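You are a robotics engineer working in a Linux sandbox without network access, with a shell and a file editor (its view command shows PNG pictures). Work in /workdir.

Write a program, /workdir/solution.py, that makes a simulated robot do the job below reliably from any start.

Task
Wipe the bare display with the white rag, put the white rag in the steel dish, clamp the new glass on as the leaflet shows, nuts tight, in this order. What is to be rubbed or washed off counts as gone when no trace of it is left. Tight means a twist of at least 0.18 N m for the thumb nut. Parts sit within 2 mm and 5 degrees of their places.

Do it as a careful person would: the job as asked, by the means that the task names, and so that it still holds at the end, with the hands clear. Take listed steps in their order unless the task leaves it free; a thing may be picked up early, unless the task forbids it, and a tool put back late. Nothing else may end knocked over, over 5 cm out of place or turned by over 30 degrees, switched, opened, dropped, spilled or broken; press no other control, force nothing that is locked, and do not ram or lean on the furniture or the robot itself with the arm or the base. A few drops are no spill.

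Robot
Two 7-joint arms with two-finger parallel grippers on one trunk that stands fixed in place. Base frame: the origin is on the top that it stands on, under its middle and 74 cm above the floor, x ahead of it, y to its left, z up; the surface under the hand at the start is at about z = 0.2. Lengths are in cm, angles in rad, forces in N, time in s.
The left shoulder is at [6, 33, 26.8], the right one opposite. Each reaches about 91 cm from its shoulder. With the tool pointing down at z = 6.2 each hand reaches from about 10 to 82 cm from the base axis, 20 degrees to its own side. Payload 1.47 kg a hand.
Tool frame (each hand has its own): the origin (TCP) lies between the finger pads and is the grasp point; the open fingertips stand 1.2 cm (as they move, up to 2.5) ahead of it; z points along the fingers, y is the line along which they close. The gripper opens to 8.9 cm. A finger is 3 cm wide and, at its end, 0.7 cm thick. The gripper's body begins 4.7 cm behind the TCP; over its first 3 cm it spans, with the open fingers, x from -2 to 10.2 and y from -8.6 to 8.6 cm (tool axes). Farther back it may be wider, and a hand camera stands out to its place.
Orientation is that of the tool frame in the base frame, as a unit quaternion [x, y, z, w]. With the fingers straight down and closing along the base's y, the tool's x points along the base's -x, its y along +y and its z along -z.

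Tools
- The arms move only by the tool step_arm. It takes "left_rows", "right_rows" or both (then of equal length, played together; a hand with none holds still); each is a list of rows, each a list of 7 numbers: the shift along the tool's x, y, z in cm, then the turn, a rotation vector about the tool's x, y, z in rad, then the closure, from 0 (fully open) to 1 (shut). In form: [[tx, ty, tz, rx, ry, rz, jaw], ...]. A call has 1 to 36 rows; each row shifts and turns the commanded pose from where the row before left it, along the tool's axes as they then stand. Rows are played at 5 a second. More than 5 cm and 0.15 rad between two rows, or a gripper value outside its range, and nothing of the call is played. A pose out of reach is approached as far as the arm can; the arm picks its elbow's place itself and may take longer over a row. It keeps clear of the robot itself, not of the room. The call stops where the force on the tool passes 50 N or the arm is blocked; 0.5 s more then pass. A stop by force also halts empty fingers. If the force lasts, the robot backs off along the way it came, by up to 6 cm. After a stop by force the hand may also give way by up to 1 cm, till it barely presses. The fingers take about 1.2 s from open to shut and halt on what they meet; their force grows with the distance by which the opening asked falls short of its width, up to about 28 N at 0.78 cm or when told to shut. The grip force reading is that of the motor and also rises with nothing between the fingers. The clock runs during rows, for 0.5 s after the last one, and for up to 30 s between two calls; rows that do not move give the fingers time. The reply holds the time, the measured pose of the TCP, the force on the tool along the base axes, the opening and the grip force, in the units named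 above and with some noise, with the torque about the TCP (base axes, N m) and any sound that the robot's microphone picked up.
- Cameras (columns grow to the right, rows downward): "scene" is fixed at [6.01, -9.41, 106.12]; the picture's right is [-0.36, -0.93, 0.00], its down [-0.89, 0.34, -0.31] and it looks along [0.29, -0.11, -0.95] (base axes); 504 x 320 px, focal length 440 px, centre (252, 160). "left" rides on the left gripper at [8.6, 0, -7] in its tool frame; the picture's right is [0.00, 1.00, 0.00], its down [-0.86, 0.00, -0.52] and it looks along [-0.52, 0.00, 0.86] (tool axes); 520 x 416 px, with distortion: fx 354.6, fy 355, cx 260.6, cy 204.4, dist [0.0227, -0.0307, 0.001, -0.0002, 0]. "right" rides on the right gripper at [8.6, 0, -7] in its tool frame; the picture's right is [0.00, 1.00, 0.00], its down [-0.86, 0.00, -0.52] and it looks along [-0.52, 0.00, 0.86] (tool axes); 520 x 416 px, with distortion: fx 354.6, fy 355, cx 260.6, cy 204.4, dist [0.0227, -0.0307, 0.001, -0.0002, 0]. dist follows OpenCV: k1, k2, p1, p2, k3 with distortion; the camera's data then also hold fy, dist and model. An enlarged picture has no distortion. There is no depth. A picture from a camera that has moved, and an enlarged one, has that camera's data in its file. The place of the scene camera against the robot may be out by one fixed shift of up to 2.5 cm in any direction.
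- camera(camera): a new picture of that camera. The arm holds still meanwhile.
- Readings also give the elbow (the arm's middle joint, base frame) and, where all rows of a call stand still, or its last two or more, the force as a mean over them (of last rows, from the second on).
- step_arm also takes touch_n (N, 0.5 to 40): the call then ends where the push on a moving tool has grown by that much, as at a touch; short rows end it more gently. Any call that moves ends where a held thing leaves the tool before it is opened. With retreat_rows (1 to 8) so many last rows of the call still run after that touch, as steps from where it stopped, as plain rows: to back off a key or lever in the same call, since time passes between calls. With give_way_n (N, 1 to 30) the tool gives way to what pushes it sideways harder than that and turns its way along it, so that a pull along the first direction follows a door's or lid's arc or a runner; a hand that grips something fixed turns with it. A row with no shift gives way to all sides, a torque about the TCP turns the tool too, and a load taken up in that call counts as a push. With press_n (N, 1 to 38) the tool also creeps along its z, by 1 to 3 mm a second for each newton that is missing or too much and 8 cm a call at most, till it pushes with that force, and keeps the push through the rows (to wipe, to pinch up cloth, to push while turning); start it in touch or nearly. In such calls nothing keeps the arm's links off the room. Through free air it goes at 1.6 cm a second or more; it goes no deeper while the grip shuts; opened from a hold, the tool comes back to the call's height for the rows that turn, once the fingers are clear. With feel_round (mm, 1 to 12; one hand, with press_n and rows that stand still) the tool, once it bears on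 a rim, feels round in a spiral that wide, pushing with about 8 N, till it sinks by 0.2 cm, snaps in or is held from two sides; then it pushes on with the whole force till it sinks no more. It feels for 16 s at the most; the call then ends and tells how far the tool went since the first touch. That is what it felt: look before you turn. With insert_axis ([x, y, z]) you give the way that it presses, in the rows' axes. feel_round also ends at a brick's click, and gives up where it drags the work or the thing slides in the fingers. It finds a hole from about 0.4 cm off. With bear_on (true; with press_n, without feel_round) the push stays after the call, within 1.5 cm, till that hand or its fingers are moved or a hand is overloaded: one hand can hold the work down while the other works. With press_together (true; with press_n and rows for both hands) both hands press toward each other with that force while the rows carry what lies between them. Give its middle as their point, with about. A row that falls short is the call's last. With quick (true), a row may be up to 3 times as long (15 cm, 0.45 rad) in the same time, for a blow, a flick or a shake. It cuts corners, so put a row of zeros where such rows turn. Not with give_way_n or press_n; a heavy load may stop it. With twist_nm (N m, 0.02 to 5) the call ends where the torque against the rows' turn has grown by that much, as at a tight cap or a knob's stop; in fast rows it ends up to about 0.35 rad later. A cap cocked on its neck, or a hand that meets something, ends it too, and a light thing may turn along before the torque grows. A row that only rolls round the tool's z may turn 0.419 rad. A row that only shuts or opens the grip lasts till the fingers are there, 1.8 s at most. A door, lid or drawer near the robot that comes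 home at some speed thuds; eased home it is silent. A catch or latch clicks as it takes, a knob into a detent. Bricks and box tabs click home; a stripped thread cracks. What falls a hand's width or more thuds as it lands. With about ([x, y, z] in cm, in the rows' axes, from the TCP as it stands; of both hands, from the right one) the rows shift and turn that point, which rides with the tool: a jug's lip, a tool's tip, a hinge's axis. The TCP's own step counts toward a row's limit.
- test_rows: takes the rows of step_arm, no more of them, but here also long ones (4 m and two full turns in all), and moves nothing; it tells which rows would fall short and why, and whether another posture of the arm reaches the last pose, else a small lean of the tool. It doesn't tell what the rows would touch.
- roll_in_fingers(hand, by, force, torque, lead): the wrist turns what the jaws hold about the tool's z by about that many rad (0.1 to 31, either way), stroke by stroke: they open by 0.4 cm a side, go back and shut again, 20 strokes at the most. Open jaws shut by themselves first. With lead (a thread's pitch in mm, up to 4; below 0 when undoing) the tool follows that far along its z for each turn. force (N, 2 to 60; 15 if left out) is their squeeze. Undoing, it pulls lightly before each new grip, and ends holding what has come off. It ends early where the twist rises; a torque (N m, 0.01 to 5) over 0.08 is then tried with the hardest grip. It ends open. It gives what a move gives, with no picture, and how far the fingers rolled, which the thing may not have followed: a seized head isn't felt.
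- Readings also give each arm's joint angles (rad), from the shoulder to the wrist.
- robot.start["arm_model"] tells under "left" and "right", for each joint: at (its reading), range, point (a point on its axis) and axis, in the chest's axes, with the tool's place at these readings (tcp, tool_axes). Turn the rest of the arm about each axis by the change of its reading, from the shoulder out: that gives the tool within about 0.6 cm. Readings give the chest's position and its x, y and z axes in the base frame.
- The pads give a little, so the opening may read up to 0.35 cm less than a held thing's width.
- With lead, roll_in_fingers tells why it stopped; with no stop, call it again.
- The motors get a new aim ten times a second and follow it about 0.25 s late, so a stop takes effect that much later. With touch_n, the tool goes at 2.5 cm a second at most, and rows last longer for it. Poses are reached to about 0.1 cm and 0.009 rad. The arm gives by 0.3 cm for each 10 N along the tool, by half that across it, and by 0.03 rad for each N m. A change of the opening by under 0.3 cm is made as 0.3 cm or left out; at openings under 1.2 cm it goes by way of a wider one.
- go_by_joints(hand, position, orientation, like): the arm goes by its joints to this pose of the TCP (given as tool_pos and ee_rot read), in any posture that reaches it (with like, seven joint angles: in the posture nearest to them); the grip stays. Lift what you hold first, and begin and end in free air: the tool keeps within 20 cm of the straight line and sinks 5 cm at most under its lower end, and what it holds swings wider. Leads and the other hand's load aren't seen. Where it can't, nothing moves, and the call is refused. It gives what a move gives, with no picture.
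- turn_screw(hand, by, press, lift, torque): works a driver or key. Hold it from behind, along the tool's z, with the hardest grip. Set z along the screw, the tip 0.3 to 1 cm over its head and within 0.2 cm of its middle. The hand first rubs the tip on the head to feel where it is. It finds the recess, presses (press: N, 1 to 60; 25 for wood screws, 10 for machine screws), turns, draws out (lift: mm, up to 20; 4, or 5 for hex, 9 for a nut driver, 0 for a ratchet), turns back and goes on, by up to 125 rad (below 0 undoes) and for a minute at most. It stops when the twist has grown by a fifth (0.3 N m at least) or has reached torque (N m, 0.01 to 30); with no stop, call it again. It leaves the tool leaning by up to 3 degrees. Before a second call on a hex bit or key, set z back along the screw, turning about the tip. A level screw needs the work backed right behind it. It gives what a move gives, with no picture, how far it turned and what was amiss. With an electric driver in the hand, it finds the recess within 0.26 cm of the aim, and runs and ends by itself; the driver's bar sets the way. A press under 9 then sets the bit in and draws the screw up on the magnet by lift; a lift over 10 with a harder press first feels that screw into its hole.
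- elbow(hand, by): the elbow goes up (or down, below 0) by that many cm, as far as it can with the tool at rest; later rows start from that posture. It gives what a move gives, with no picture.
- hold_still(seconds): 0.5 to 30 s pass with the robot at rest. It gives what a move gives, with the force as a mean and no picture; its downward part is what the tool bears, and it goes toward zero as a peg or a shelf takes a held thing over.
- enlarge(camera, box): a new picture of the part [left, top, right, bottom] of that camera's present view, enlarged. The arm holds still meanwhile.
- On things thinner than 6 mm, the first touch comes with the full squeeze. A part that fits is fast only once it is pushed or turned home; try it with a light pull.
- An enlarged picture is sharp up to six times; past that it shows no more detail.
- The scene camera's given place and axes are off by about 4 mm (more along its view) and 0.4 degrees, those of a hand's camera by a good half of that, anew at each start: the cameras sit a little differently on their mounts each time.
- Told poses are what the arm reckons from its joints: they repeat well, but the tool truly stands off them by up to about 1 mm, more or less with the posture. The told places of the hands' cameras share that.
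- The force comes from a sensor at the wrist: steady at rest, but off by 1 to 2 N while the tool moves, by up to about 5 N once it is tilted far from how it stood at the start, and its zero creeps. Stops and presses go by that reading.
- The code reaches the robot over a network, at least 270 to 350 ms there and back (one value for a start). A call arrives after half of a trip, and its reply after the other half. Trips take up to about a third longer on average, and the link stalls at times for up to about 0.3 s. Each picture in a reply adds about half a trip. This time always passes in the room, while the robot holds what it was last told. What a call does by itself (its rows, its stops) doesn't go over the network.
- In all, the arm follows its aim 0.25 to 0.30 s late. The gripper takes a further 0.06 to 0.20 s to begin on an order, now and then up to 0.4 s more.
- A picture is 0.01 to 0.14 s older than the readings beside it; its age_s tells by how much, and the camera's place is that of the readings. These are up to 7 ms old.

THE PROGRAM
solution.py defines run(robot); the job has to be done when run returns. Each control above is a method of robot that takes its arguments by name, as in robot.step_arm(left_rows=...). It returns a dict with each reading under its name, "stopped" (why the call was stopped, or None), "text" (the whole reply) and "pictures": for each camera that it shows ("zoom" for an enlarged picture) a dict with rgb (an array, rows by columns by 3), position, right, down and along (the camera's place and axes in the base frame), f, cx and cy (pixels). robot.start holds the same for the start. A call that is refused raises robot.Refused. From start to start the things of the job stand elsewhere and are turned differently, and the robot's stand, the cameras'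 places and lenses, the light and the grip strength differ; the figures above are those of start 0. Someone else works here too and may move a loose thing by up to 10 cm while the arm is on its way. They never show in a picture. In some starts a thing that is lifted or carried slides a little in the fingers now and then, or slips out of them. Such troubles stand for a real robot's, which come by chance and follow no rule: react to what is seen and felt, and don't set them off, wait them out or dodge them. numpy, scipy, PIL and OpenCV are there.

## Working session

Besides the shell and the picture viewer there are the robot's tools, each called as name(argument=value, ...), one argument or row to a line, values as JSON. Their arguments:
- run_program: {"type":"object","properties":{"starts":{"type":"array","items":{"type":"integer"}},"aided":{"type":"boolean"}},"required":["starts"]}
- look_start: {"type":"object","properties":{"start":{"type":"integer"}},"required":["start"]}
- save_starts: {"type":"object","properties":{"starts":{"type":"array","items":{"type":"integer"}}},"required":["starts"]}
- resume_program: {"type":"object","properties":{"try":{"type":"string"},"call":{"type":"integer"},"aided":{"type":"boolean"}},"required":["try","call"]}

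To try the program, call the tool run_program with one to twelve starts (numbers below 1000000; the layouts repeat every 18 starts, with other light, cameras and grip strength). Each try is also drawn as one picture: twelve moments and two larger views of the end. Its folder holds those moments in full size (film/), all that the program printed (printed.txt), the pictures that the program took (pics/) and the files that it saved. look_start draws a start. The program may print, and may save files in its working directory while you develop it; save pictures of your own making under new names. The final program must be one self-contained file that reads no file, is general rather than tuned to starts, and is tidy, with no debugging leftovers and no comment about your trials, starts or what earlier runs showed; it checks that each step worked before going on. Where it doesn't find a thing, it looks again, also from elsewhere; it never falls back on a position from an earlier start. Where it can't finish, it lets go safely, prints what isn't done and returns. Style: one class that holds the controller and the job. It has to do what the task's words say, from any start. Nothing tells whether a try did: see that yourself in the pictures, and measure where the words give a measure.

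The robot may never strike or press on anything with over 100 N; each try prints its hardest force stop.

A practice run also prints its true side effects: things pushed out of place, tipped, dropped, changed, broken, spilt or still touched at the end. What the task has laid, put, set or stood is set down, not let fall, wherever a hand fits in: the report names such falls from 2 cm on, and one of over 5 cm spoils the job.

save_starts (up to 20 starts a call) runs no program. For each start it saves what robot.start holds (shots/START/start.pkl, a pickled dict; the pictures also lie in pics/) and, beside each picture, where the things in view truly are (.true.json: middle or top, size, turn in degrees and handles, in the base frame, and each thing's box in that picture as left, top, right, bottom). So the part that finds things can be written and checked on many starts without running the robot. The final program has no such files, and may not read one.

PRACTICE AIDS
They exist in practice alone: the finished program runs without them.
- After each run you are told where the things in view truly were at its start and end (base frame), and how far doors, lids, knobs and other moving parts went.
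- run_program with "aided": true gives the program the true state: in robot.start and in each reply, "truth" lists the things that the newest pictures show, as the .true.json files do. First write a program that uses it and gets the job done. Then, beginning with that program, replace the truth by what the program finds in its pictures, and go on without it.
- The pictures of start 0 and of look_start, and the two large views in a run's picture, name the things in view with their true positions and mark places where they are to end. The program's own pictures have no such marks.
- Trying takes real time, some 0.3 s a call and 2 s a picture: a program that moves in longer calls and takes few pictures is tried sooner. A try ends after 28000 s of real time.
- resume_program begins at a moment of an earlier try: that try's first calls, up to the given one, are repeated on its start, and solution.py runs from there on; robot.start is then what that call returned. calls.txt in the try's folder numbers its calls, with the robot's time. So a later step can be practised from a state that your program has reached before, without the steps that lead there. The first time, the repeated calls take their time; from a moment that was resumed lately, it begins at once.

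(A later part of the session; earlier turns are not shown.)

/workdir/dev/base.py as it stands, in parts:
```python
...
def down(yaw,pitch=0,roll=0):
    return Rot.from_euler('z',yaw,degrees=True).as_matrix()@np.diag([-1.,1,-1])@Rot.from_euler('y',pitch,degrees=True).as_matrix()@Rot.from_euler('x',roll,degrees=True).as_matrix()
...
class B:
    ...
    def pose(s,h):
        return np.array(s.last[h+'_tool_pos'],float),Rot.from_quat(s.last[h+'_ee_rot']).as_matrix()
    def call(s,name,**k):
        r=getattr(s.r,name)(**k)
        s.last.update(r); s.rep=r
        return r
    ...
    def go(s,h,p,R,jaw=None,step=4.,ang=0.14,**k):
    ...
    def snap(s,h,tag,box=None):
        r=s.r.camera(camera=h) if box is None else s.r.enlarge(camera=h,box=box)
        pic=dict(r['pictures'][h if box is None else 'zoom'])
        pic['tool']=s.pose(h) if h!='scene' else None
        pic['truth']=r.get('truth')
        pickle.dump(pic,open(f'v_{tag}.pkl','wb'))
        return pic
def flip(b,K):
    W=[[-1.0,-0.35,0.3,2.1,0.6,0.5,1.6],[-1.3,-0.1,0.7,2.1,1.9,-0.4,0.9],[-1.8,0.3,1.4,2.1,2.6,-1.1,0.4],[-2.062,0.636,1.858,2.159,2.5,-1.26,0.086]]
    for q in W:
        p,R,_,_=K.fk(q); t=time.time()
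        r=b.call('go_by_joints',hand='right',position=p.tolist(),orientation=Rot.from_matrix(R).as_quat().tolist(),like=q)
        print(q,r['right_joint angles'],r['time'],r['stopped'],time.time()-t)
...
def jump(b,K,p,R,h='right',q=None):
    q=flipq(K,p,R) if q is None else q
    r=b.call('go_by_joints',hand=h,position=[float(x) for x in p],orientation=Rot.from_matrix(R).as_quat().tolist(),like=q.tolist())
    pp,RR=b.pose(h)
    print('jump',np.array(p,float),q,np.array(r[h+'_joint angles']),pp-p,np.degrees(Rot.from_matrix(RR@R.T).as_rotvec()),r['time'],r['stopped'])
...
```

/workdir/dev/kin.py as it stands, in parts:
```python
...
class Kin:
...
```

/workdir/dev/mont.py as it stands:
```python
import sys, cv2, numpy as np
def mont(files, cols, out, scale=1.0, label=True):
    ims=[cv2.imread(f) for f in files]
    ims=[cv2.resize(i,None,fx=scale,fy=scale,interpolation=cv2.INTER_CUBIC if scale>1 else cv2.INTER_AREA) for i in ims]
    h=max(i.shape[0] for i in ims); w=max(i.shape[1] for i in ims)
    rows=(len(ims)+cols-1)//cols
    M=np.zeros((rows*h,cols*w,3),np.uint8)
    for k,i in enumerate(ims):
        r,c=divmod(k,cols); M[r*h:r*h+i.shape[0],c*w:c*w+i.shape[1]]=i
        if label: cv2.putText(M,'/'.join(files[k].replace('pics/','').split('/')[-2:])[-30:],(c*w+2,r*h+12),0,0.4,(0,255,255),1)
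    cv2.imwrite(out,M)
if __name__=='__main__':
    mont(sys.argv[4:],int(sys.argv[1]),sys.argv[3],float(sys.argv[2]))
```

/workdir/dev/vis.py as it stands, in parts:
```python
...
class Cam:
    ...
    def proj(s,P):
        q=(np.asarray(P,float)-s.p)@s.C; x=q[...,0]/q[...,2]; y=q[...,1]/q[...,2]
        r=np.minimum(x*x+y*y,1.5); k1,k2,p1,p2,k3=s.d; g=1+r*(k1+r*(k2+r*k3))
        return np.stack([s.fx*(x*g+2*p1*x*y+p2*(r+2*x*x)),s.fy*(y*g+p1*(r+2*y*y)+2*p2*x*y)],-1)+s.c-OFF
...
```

run_program(
  starts=[0],
  aided=true,
)

```text
start 0: the program ran to its end; ended at 92 s after 74 calls; force stops 0; side effects: none; picture: runs/007_start0/film.png
truly, at the start (base frame, cm): white rag middle [38.9, -31.4, 1.5], its own corners [[40.5, -28.7, 2.2], [41.4, -29.4, 1.6], [41.2, -29.4, 1.0], [39.9, -29.1, 0.5]], 31% lying open; bare display middle [25.2, -6.4, 1.5], turned -3.0 degrees; dish top [41.5, -19.8, 0.6], turned -90.0 degrees; end guide middle [29.3, -68.9, 0.7], turned 98.0 degrees; cover glass middle [25.8, 4.6, 1.4], turned -3.0 degrees; silicone pad middle [39.5, -45.8, 0.6], turned 40.0 degrees; pressure plate middle [19.2, -51.3, 0.6], turned 13.0 degrees; nylon washer middle [39.6, -36.8, 0.5], turned -12.0 degrees; nylon washer middle [34.6, -54.9, 0.5], turned 113.0 degrees; thumb nut middle [47.2, -4.2, 0.9], turned 62.0 degrees; thumb nut middle [42.7, 9.1, 0.9], turned -75.0 degrees; steel dish middle [41.5, -19.8, 1.3], turned -90.0 degrees; glass rest middle [25.6, -0.4, 0.8], turned -93.0 degrees; leaflet middle [61.4, -36.8, 13.5], turned -101.0 degrees; stock carton middle [65.1, 26.4, 7.5], turned 3.0 degrees; stock carton middle [65.3, 26.7, 4.5], turned 0.0 degrees
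truly, at the end (base frame, cm): white rag middle [38.9, -31.4, 1.5], its own corners [[40.5, -28.7, 2.2], [41.4, -29.4, 1.6], [41.2, -29.4, 1.0], [39.9, -29.1, 0.5]], 31% lying open; bare display middle [25.2, -6.4, 1.5], turned -3.0 degrees; dish top [41.5, -19.8, 0.6], turned -90.0 degrees; end guide middle [29.3, -68.9, 0.7], turned 98.0 degrees; cover glass middle [25.8, 4.6, 1.4], turned -3.0 degrees; silicone pad middle [39.5, -45.8, 0.6], turned 40.0 degrees; pressure plate middle [19.2, -51.3, 0.6], turned 13.0 degrees; nylon washer middle [34.6, -54.9, 0.5], turned 113.0 degrees; thumb nut middle [47.2, -4.2, 0.9], turned 62.0 degrees; thumb nut middle [42.7, 9.1, 0.9], turned -75.0 degrees; glass rest middle [25.6, -0.4, 0.8], turned -93.0 degrees; steel dish middle [41.5, -19.8, 1.3], turned -90.0 degrees; stock carton middle [65.1, 26.4, 7.5], turned 3.0 degrees; stock carton middle [65.3, 26.7, 4.5], turned 0.0 degrees; stock carton middle [65.5, 27.0, 1.5], turned -2.0 degrees
0.862, 2.492]
go right [ 38.85 -27.39  15.  ] err [-0.01  0.03 -0.07] [ 0.    -0.324 -0.001] F [0.1, 0.3, -0.6] w 8.88 t 65.1 q [-0.993, 0.487, 1.459, 2.155, 2.56, -1.004, 2.354]
jump [53.2 -4.2 15. ] [ 0.336  1.091  0.736  0.735  2.5   -1.472  0.805] [ 0.33   1.103  0.773  0.728  2.466 -1.484  0.812] [ 0.    0.09 -0.02] [0.    0.    0.229] 67.9 None
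go right [53.2 -4.2  8. ] err [ 0.04 -0.04  0.1 ] [ 0.    -0.115 -0.344] F [0.2, 0.2, 0.5] w 8.88 t 69.2 q [0.283, 1.129, 0.747, 0.906, 2.45, -1.309, 0.878]
go right [53.24 -4.24 15.  ] err [-0.05 -0.04 -0.01] [ 0.     0.115 -0.   ] F [0.2, 0.2, -0.2] w 8.88 t 71.5 q [0.316, 1.093, 0.785, 0.756, 2.459, -1.473, 0.831]
jump [43.2 -4.2 15. ] [ 0.099  0.763  0.947  1.499  2.5   -1.213  1.143] [ 0.106  0.756  0.934  1.499  2.506 -1.208  1.141] [ 0.03 -0.01 -0.04] [-0.115 -0.229 -0.229] 73.4 None
go right [43.2 -4.2  8. ] err [-0.07  0.05  0.07] [0.115 0.344 0.344] F [-0.1, 0.1, -0.1] w 8.88 t 74.7 q [0.134, 0.836, 0.869, 1.571, 2.447, -1.073, 1.18]
go right [43.13 -4.15 15.  ] err [ 0.03 -0.08  0.02] [ 0.115 -0.114 -0.   ] F [-0.3, 0.1, -0.2] w 8.88 t 76.9 q [0.103, 0.757, 0.935, 1.497, 2.515, -1.21, 1.126]
jump [25.2 -3.4 15. ] [-0.068  0.557  1.395  2.079  2.5   -1.055  0.08 ] [-0.07   0.55   1.396  2.082  2.505 -1.049  0.073] [-0.03  0.02  0.02] [ 0.081 -0.081  0.162] 79.1 None
go right [25.2 -3.4  9. ] err [ 0.    0.01 -0.05] [-0.162  0.324  0.   ] F [0.1, -0.2, -0.1] w 8.88 t 80.4 q [0.056, 0.616, 1.237, 2.147, 2.395, -0.925, 0.166]
go right [25.2  -3.39 15.  ] err [-0.04 -0.02  0.09] [ 0.243 -0.243 -0.   ] F [-0.1, 0.1, -0.2] w 8.88 t 82.7 q [-0.068, 0.55, 1.391, 2.077, 2.51, -1.051, 0.07]
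jump [25.8  7.6 15. ] [ 0.488  0.717  1.001  1.608  2.5   -1.179  0.062] [ 0.489  0.724  1.007  1.602  2.492 -1.189  0.068] [ 0.   -0.01  0.01] [-0.324  0.     0.   ] 84.4 None
go right [25.8  7.6  9. ] err [-0.03  0.04 -0.09] [ 0.243 -0.081 -0.081] F [-0.1, 0.1, -0.3] w 8.88 t 85.6 q [0.517, 0.784, 0.944, 1.684, 2.423, -1.052, 0.126]
go right [25.77  7.64 15.  ] err [ 0.04 -0.02  0.13] [ 0.162  0.    -0.081] F [0.1, -0.1, -0.3] w 8.88 t 87.9 q [0.475, 0.716, 1.019, 1.616, 2.491, -1.176, 0.073]
jump [25.8  0.  15. ] [ 0.124  0.593  1.245  1.94   2.5   -1.086  1.643] [ 0.131  0.576  1.227  1.941  2.519 -1.073  1.627] [ 0.01 -0.    0.01] [ 0.229  0.    -0.115] 90.6 None
go right [25.8  0.  13. ] err [-0.01 -0.05  0.  ] [-0.344  0.115  0.   ] F [-0.1, 0.0, -0.3] w 8.88 t 91.7 q [0.164, 0.602, 1.185, 1.96, 2.489, -1.04, 1.651]
```

```bash
cd /workdir; d=$(ls -d runs/* | tail -1); grep jump $d/printed.txt; f=($d/pics/*_zoom.png); python3 dev/mont.py 4 0.8 dev/m.png ${f[@]:0:11}; python3 dev/mont.py 2 1.5 dev/m2.png ${f[@]:11:2} $(ls $d/pics/*right.png | tail -2)
```

```text
jump [ 35.3 -68.9  15. ] [-1.472  0.745  0.967  1.541  2.5   -1.199 -0.389] [-1.47   0.744  0.958  1.539  2.508 -1.196 -0.398] [ 0.01 -0.01 -0.05] [ 0.115 -0.229  0.   ] 13.9 None
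jump [ 29.3 -68.9  15. ] [-1.716  0.666  1.078  1.734  2.5   -1.141  1.128] [-1.698  0.648  1.044  1.73   2.527 -1.129  1.108] [ 0.   -0.06  0.01] [-0.081 -0.081 -0.162] 20.4 None
jump [ 40.6 -54.9  15. ] [-1.361  0.632  1.145  1.826  2.5   -1.115  0.015] [-1.347  0.628  1.129  1.819  2.51  -1.117  0.007] [0.05 0.07 0.  ] [0.    0.229 0.   ] 26.6 None
jump [ 31.6 -54.9  15. ] [-1.854  0.546  1.478  2.145  2.5   -1.042 -0.031] [-1.854  0.539  1.475  2.145  2.505 -1.038 -0.033] [-0.03 -0.02  0.01] [-0.115  0.    -0.229] 32.0 None
jump [ 34.5 -49.1  15. ] [-1.712  0.542  1.53   2.183  2.5   -1.036  0.175] [-1.709  0.534  1.522  2.18   2.51  -1.033  0.162] [0.01 0.04 0.01] [0.115 0.115 0.229] 37.1 None
jump [ 28.  -39.6  15. ] [-1.977  0.622  2.066  2.545  2.5   -1.027 -1.022] [-1.943  0.667  2.059  2.555  2.459 -1.052 -0.972] [ 0.01  0.01 -0.02] [-0.081 -0.243  0.324] 43.3 None
jump [ 28.  -34.2  15. ] [-1.773  0.643  2.11   2.577  2.5   -1.034 -0.766] [-1.796  0.621  2.122  2.576  2.517 -1.019 -0.785] [0.02 0.02 0.03] [-0.081 -0.243  0.   ] 48.0 None
jump [ 38.9 -35.4  15. ] [-1.257  0.543  1.516  2.173  2.5   -1.037 -0.958] [-1.25   0.56   1.52   2.171  2.484 -1.049 -0.941] [0.07 0.03 0.  ] [-0.081  0.243  0.   ] 53.2 None
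jump [ 38.9 -27.4  15. ] [-0.995  0.544  1.495  2.157  2.5   -1.04   2.42 ] [-0.974  0.501  1.452  2.149  2.545 -1.019  2.374] [0.03 0.04 0.  ] [-0.243  0.081  0.162] 61.6 None
jump [53.2 -4.2 15. ] [ 0.336  1.091  0.736  0.735  2.5   -1.472  0.805] [ 0.33   1.103  0.773  0.728  2.466 -1.484  0.812] [ 0.    0.09 -0.02] [0.    0.    0.229] 67.9 None
jump [43.2 -4.2 15. ] [ 0.099  0.763  0.947  1.499  2.5   -1.213  1.143] [ 0.106  0.756  0.934  1.499  2.506 -1.208  1.141] [ 0.03 -0.01 -0.04] [-0.115 -0.229 -0.229] 73.4 None
jump [25.2 -3.4 15. ] [-0.068  0.557  1.395  2.079  2.5   -1.055  0.08 ] [-0.07   0.55   1.396  2.082  2.505 -1.049  0.073] [-0.03  0.02  0.02] [ 0.081 -0.081  0.162] 79.1 None
jump [25.8  7.6 15. ] [ 0.488  0.717  1.001  1.608  2.5   -1.179  0.062] [ 0.489  0.724  1.007  1.602  2.492 -1.189  0.068] [ 0.   -0.01  0.01] [-0.324  0.     0.   ] 84.4 None
jump [25.8  0.  15. ] [ 0.124  0.593  1.245  1.94   2.5   -1.086  1.643] [ 0.131  0.576  1.227  1.941  2.519 -1.073  1.627] [ 0.01 -0.    0.01] [ 0.229  0.    -0.115] 90.6 None
```

View /workdir/dev/m.png

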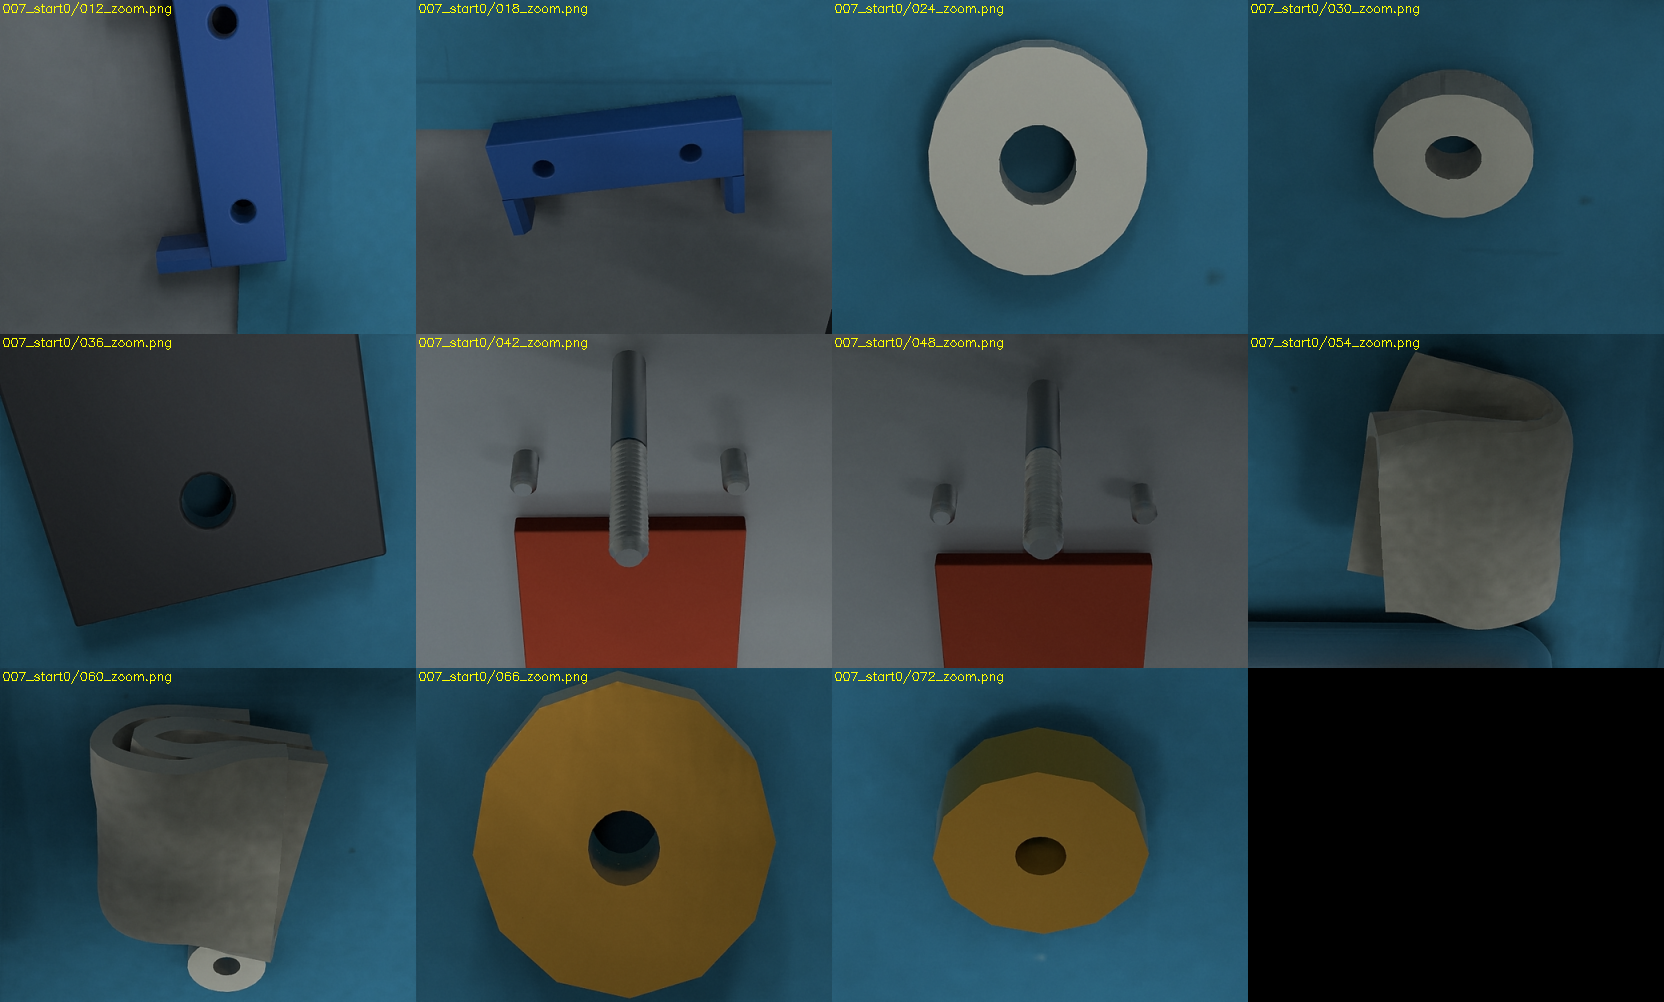

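View /workdir/dev/m2.png

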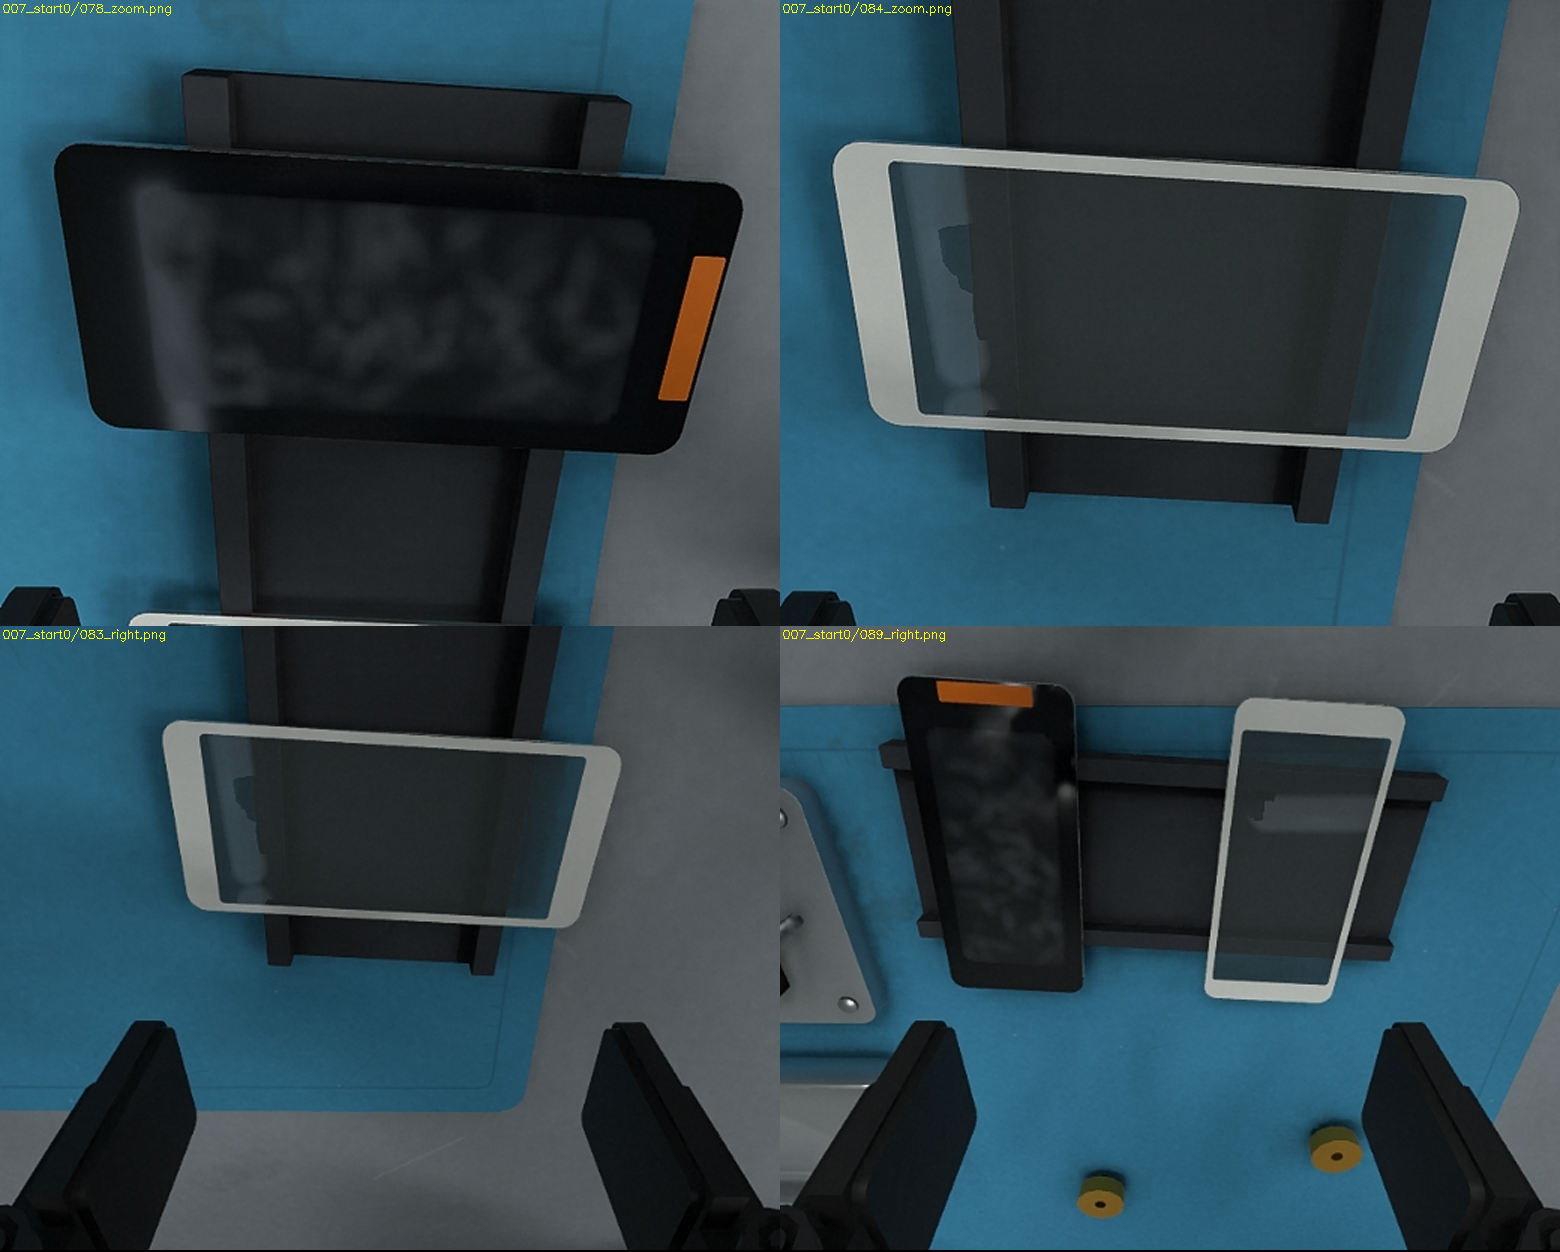

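```bash
cd /workdir; cat >> dev/base.py <<'EOF'
def J(w): return float(np.clip(1-w/8.89,0,1))
def truth(r,*names):
    return [{k:v for k,v in t.items() if k not in('size','corners')} for t in r.get('truth',[]) if t['name'] in names]
def grip(b,h,jaw):
    b.jaw[h]=jaw
    r=b.call('step_arm',**{h+'_rows':[[0,0,0,0,0,0,jaw]]*2}); print('grip',r[h+'_width'],r[h+'_grasp_force'],r[h+'_wrist_force'],r['stopped']); return r
def zoomat(b,h,c,zoom,tag):
    from vis import Cam
    pic=b.snap(h,tag); W,H=(504,320) if h=='scene' else (520,416)
    u=Cam(pic).proj(np.array(c,float)); w=W/zoom/2; hh=H/zoom/2; u=np.clip(u,[w,hh],[W-w,H-hh])
    return b.snap(h,tag+'z',[float(u[0]-w),float(u[1]-hh),float(u[0]+w),float(u[1]+hh)])
EOF
cat > solution.py <<'EOF'
import sys; sys.path.insert(0,'/workdir/dev')
from base import *
from kin import Kin
def run(robot):
    b=B(robot)
    K=Kin(robot.start['arm_model']['right'])
    b.go('left',[30,22,12],down(-100,-30))
    flip(b,K)
    jump(b,K,[39.1,-31.4,14],down(90))
    b.go('right',[39.1,-31.4,3.3],down(90),jaw=J(6.8))
    b.snap('right','a')
    grip(b,'right',1.0)
    b.snap('right','b')
    b.go('right',[39.1,-31.4,10],down(90))
    print(truth(b.rep,'white rag'))
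    b.snap('right','c')
    jump(b,K,[25.2,-6.4,10],down(-3))
    zoomat(b,'left',[25.2,-6.4,5],3,'d')
    r=b.go('right',[25.2,-6.4,4.1],down(-3),touch_n=2,step=1); print(r['stopped'])
    zoomat(b,'left',[25.2,-6.4,2],3,'e')
    j=1.0
    for rows in ([[0,0,0,0,0,0,j]]*5,[[0.5,0,0,0,0,0,j]]*6,[[-0.5,0,0,0,0,0,j]]*12,[[0.5,0,0,0,0,0,j]]*6):
        r=b.call('step_arm',right_rows=rows,press_n=4); print(r['stopped'],r['right_tool_pos'],r['right_wrist_force'],r['right_wrist_torque'],r['right_width'])
        pic=zoomat(b,'left',[25.2,-6.4,2],3,'f'); print(truth(pic,'white rag','bare display','glass rest'))
    b.go('right',[30,-6.4,13],down(-3))
    b.snap('right','g')
EOF
```

```text
(no output)
```

run_program(
  starts=[0],
  aided=true,
)

```text
start 0: the program ran to its end; ended at 46 s after 32 calls; force stops 0; side effects: gp rag is still touched; picture: runs/008_start0/film.png
truly, at the start (base frame, cm): white rag middle [38.9, -31.4, 1.5], its own corners [[40.5, -28.7, 2.2], [41.4, -29.4, 1.6], [41.2, -29.4, 1.0], [39.9, -29.1, 0.5]], 31% lying open; bare display middle [25.2, -6.4, 1.5], turned -3.0 degrees; dish top [41.5, -19.8, 0.6], turned -90.0 degrees; end guide middle [29.3, -68.9, 0.7], turned 98.0 degrees; cover glass middle [25.8, 4.6, 1.4], turned -3.0 degrees; silicone pad middle [39.5, -45.8, 0.6], turned 40.0 degrees; pressure plate middle [19.2, -51.3, 0.6], turned 13.0 degrees; nylon washer middle [39.6, -36.8, 0.5], turned -12.0 degrees; nylon washer middle [34.6, -54.9, 0.5], turned 113.0 degrees; thumb nut middle [47.2, -4.2, 0.9], turned 62.0 degrees; thumb nut middle [42.7, 9.1, 0.9], turned -75.0 degrees; steel dish middle [41.5, -19.8, 1.3], turned -90.0 degrees; glass rest middle [25.6, -0.4, 0.8], turned -93.0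 degrees; leaflet middle [61.4, -36.8, 13.5], turned -101.0 degrees; stock carton middle [65.1, 26.4, 7.5], turned 3.0 degrees; stock carton middle [65.3, 26.7, 4.5], turned 0.0 degrees
truly, at the end (base frame, cm): white rag middle [30.0, -6.6, 11.4], its own corners [[32.5, -7.0, 13.3], [31.7, -7.0, 10.7], [31.6, -7.1, 9.9], [32.1, -7.3, 9.4]], 9% lying open; bare display middle [25.2, -6.4, 1.5], turned -3.0 degrees; dish top [41.5, -19.8, 0.6], turned -90.0 degrees; end guide middle [29.3, -68.9, 0.7], turned 98.0 degrees; cover glass middle [25.8, 4.6, 1.4], turned -3.0 degrees; silicone pad middle [39.5, -45.8, 0.6], turned 40.0 degrees; pressure plate middle [19.2, -51.3, 0.6], turned 13.0 degrees; nylon washer middle [39.6, -36.8, 0.5], turned -12.0 degrees; nylon washer middle [34.6, -54.9, 0.5], turned 113.0 degrees; thumb nut middle [47.2, -4.2, 0.9], turned 62.0 degrees; thumb nut middle [42.7, 9.1, 0.9], turned -75.0 degrees; glass rest middle [25.6, -0.4, 0.8], turned -93.0 degrees; steel dish middle [41.5, -19.8, 1.3], turned -90.0 degrees; stock carton middle [65.1, 26.4, 7.5], turned 3.0 degrees; stock carton middle [65.3, 26.7, 4.5], turned 0.0 degrees; stock carton middle [65.5, 27.0, 1.5], turned -2.0 degrees
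-0.109  0.232  0.021] 25.3 None
STOP stopped in row 6 (right hand): the force on the tool changed by as much as was asked; the commanded pose now lies on the row's line, as far along as the tool got
go right [25.2 -6.4  4.1] err [-0.01 -0.01  0.96] [ 0.217 -0.464 -0.208] F [-0.1, 0.1, 0.8] w 0.92 t 29.5 q [0.08, 0.531, 1.105, 2.276, 2.405, -0.747, 1.763]
stopped in row 6 (right hand): the force on the tool changed by as much as was asked; the commanded pose now lies on the row's line, as far along as the tool got
None [25.19, -6.34, 4.93] [-0.2, -0.5, 3.5] [-0.04, -0.01, 0.13] 0.92
[{'name': 'white rag', 'centre': [25.3, -6.4, 3.5], 'top_z': 6.2, 'own_corners': [[27.7, -6.9, 5.5], [27.0, -6.8, 2.9], [26.8, -7.0, 2.1], [27.2, -7.3, 1.7]], 'lies_open': 0.09}, {'name': 'bare display', 'centre': [25.2, -6.4, 1.4], 'yaw': -3.0, 'tilt': 0, 'foot_top_z': [1.3, 1.6]}, {'name': 'glass rest', 'centre': [25.6, -0.4, 0.7], 'yaw': -93.0, 'tilt': 0, 'foot_top_z': [0.2, 1.3]}]
None [22.26, -6.19, 4.95] [0.7, 0.2, 3.1] [-0.04, -0.03, 0.12] 0.92
[{'name': 'white rag', 'centre': [22.4, -6.2, 3.5], 'top_z': 6.2, 'own_corners': [[24.8, -6.7, 5.5], [24.1, -6.7, 2.9], [23.9, -6.9, 2.0], [24.3, -7.1, 1.7]], 'lies_open': 0.11}, {'name': 'bare display', 'centre': [25.2, -6.4, 1.4], 'yaw': -3.0, 'tilt': 0, 'foot_top_z': [1.3, 1.6]}, {'name': 'glass rest', 'centre': [25.6, -0.4, 0.7], 'yaw': -93.0, 'tilt': 0, 'foot_top_z': [0.2, 1.3]}]
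None [28.15, -6.57, 4.92] [-1.0, 0.2, 3.5] [-0.04, 0.03, 0.12] 0.92
[{'name': 'white rag', 'centre': [28.2, -6.6, 3.5], 'top_z': 6.2, 'own_corners': [[30.7, -7.1, 5.4], [30.0, -7.0, 2.8], [29.8, -7.3, 2.0], [30.2, -7.6, 1.7]], 'lies_open': 0.11}, {'name': 'bare display', 'centre': [25.2, -6.4, 1.4], 'yaw': -3.0, 'tilt': 0, 'foot_top_z': [1.3, 1.6]}, {'name': 'glass rest', 'centre': [25.6, -0.4, 0.7], 'yaw': -93.0, 'tilt': 0, 'foot_top_z': [0.2, 1.3]}]
None [25.28, -6.3, 4.92] [0.9, 0.1, 3.4] [-0.04, -0.02, 0.12] 0.92
[{'name': 'white rag', 'centre': [25.4, -6.4, 3.5], 'top_z': 6.2, 'own_corners': [[27.8, -6.8, 5.4], [27.1, -6.8, 2.8], [27.0, -7.0, 2.0], [27.4, -7.3, 1.7]], 'lies_open': 0.1}, {'name': 'bare display', 'centre': [25.2, -6.4, 1.4], 'yaw': -3.0, 'tilt': 0, 'foot_top_z': [1.3, 1.6]}, {'name': 'glass rest', 'centre': [25.6, -0.4, 0.7], 'yaw': -93.0, 'tilt': 0, 'foot_top_z': [0.2, 1.3]}]
go right [30.  -6.4 13. ] err [-0.09 -0.13 -0.19] [0.003 0.115 0.136] F [0.0, 0.1, -0.7] w 0.92 t 45.1 q [-0.122, 0.513, 1.239, 2.079, 2.546, -0.972, 1.485]
```

```bash
cd /workdir; d=$(ls -d runs/* | tail -1); head -16 $d/printed.txt | cut -c1-200 | tail -11;  python3 dev/mont.py 4 0.8 dev/m.png $(ls $d/pics/*right.png | tail -4) $d/pics/*_zoom.png
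```

```text
jump [ 39.1 -31.4  14. ] [-1.102  0.534  1.467  2.178  2.5   -1.006 -0.842] [-1.101  0.545  1.473  2.178  2.487 -1.012 -0.829] [ 0.08  0.04 -0.05] [0. 0. 0.] 14.0 None
go right [ 39.1 -31.4   3.3] err [-0.13 -0.03  0.  ] [0.    0.162 0.   ] F [0.0, 0.1, -0.1] w 6.8 t 15.5 q [-0.834, 0.642, 1.147, 2.288, 2.253, -0.778, -0.628]
grip 1.0 27.0 [-1.0, 0.6, 4.2] None
go right [ 39.1 -31.4  10. ] err [ 0.01 -0.04 -0.15] [ 0.081 -0.243 -0.324] F [0.2, 0.2, -0.5] w 1.0 t 21.0 q [-1.012, 0.569, 1.354, 2.236, 2.414, -0.909, -0.763]
[{'name': 'white rag', 'centre': [39.1, -31.3, 8.4], 'top_z': 11.1, 'own_corners': [[39.5, -28.6, 10.3], [39.6, -29.5, 7.8], [39.7, -29.4, 6.9], [39.5, -29.1, 6.9]], 'lies_open': 0.1}]
jump [25.2 -6.4 10. ] [-0.086  0.498  1.294  2.229  2.5   -0.875  1.671] [-0.068  0.482  1.264  2.222  2.527 -0.867  1.641] [ 0.02  0.02 -0.02] [-0.109  0.232  0.021] 25.3 None
STOP stopped in row 6 (right hand): the force on the tool changed by as much as was asked; the commanded pose now lies on the row's line, as far along as the tool got
go right [25.2 -6.4  4.1] err [-0.01 -0.01  0.96] [ 0.217 -0.464 -0.208] F [-0.1, 0.1, 0.8] w 0.92 t 29.5 q [0.08, 0.531, 1.105, 2.276, 2.405, -0.747, 1.763]
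stopped in row 6 (right hand): the force on the tool changed by as much as was asked; the commanded pose now lies on the row's line, as far along as the tool got
None [25.19, -6.34, 4.93] [-0.2, -0.5, 3.5] [-0.04, -0.01, 0.13] 0.92
[{'name': 'white rag', 'centre': [25.3, -6.4, 3.5], 'top_z': 6.2, 'own_corners': [[27.7, -6.9, 5.5], [27.0, -6.8, 2.9], [26.8, -7.0, 2.1], [27.2, -7.3, 1.7]], 'lies_open': 0.09}, {'name': 'bare displa
```

View /workdir/dev/m.png

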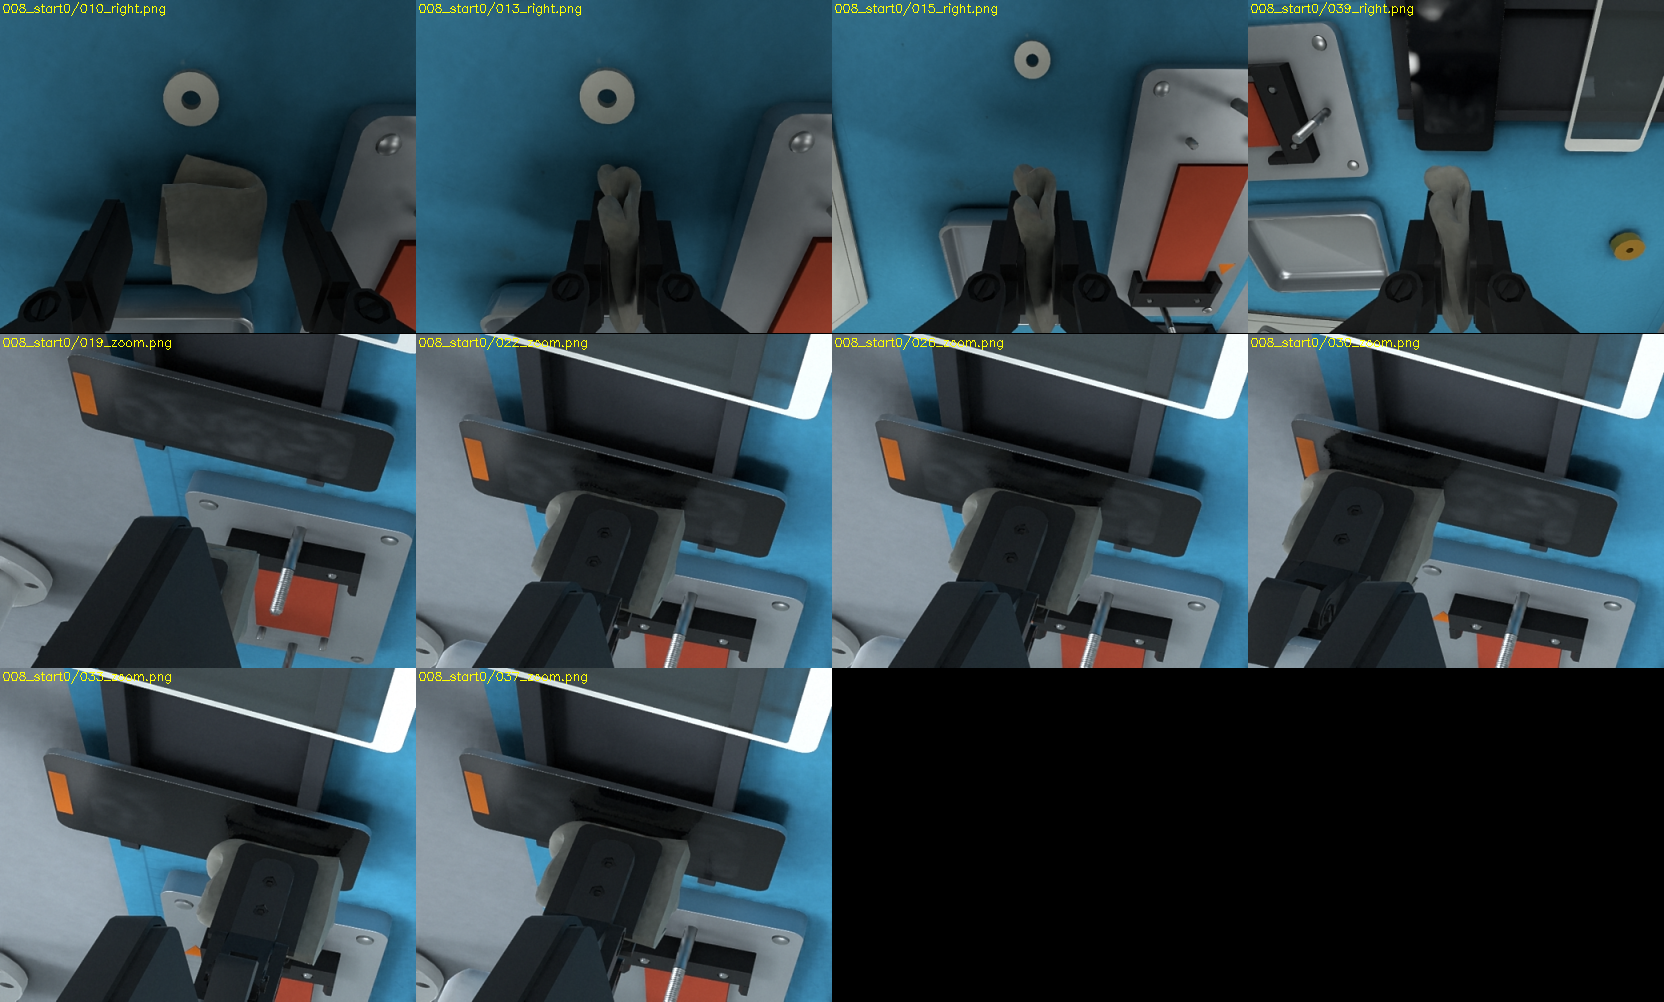

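```bash
cd /workdir; python3 - <<'EOF'
import cv2,numpy as np
a=cv2.imread('runs/008_start0/pics/039_right.png')[0:200,170:340]
a=cv2.resize((255*(a/255.)**0.5).astype(np.uint8),None,fx=4,fy=4,interpolation=cv2.INTER_CUBIC)
b=cv2.imread('runs/008_start0/pics/033_zoom.png')[50:300,30:490]
b=cv2.resize(np.clip(b*3.0,0,255).astype(np.uint8),None,fx=2,fy=2)
M=np.zeros((800,1600,3),np.uint8); M[:,:680]=a; M[:500,680:]=b
cv2.imwrite('dev/m.png',M)
EOF
```

```text
(no output)
```

View /workdir/dev/m.png

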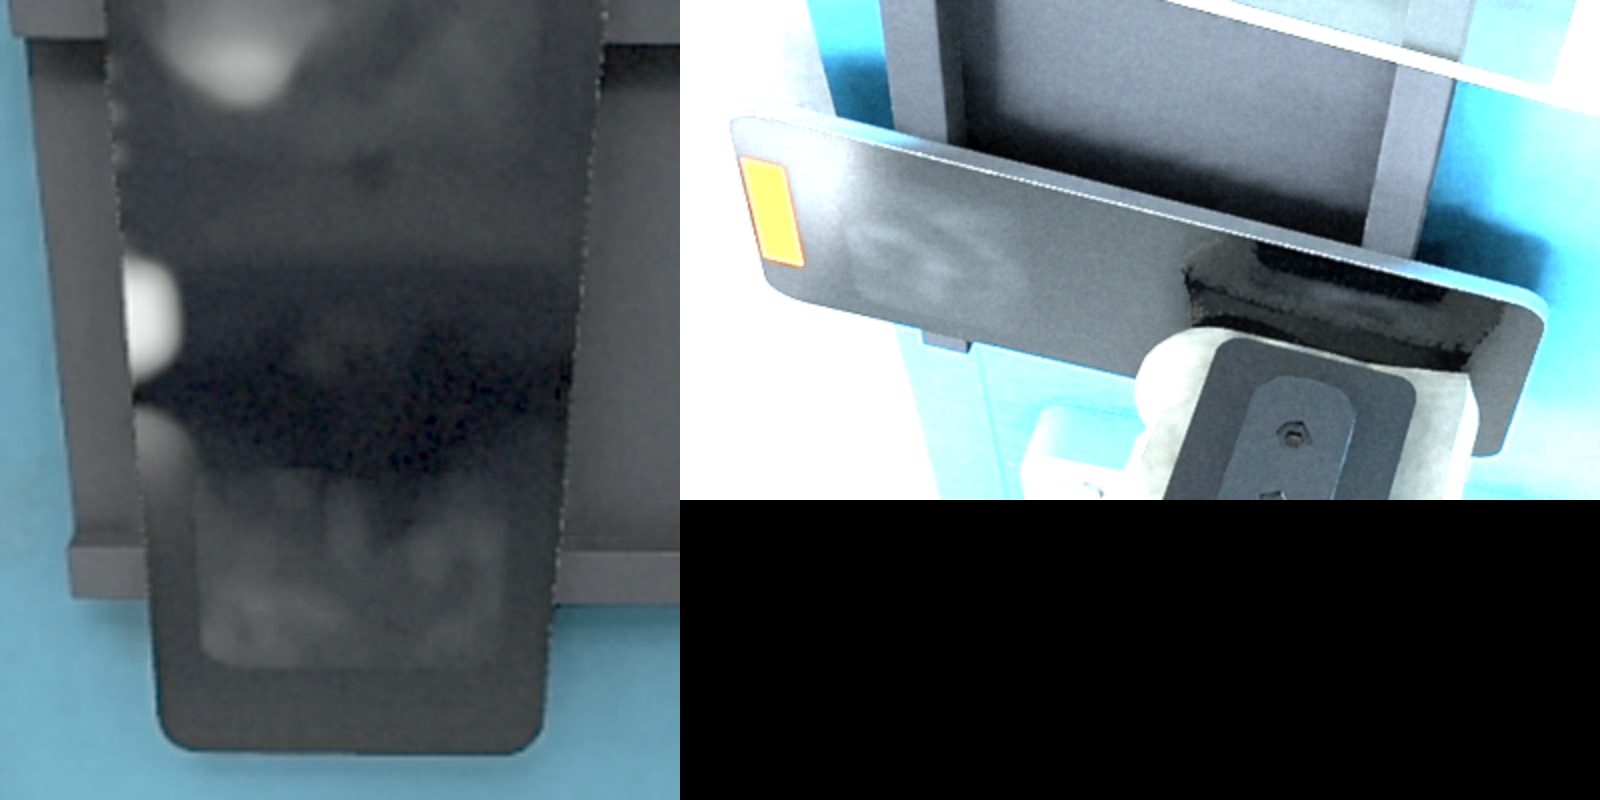

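```bash
cd /workdir; cat > solution.py <<'EOF'
import sys; sys.path.insert(0,'/workdir/dev')
from base import *
from kin import Kin
def run(robot):
    b=B(robot); b.jaw['right']=1.0; j=1.0
    R=down(-3); c=np.array([25.2,-6.4,0]); ax=-R[:,0]
    def views(t):
        for k,(d,z,y) in enumerate(((4,12,-3),(0,12,-3),(8,16,-3))):
            b.go('right',c+ax*d+[0,0,z],down(y)); b.snap('right',f'w{t}_{k}')
    views(0)
    for rnd in range(2):
        b.go('right',c+[0,0,6],R)
        r=b.go('right',c+[0,0,4.1],R,touch_n=2,step=1)
        pts=[(0,0)]
        for end in (1,-1):
            for u in (1.6,3.2,3.2,3.2):
                pts+=[(end*u,1.4),(end*u,-1.4)]
            pts+=[(0,0)]
        rows=[]
        for a,e in zip(pts,pts[1:]):
            d=np.array(e)-a; n=int(np.ceil(np.linalg.norm(d)/0.8)); rows+=[[d[0]/n,d[1]/n,0,0,0,0,j]]*n
        for i in range(0,len(rows),12):
            r=b.call('step_arm',right_rows=rows[i:i+12],press_n=4); print(r['stopped'],r['right_tool_pos'],r['right_wrist_force'],r['right_wrist_torque'],r['right_width'])
        p,_=b.pose('right'); b.go('right',p+[0,0,5],R)
        views(rnd+1)
EOF
```

```text
(no output)
```

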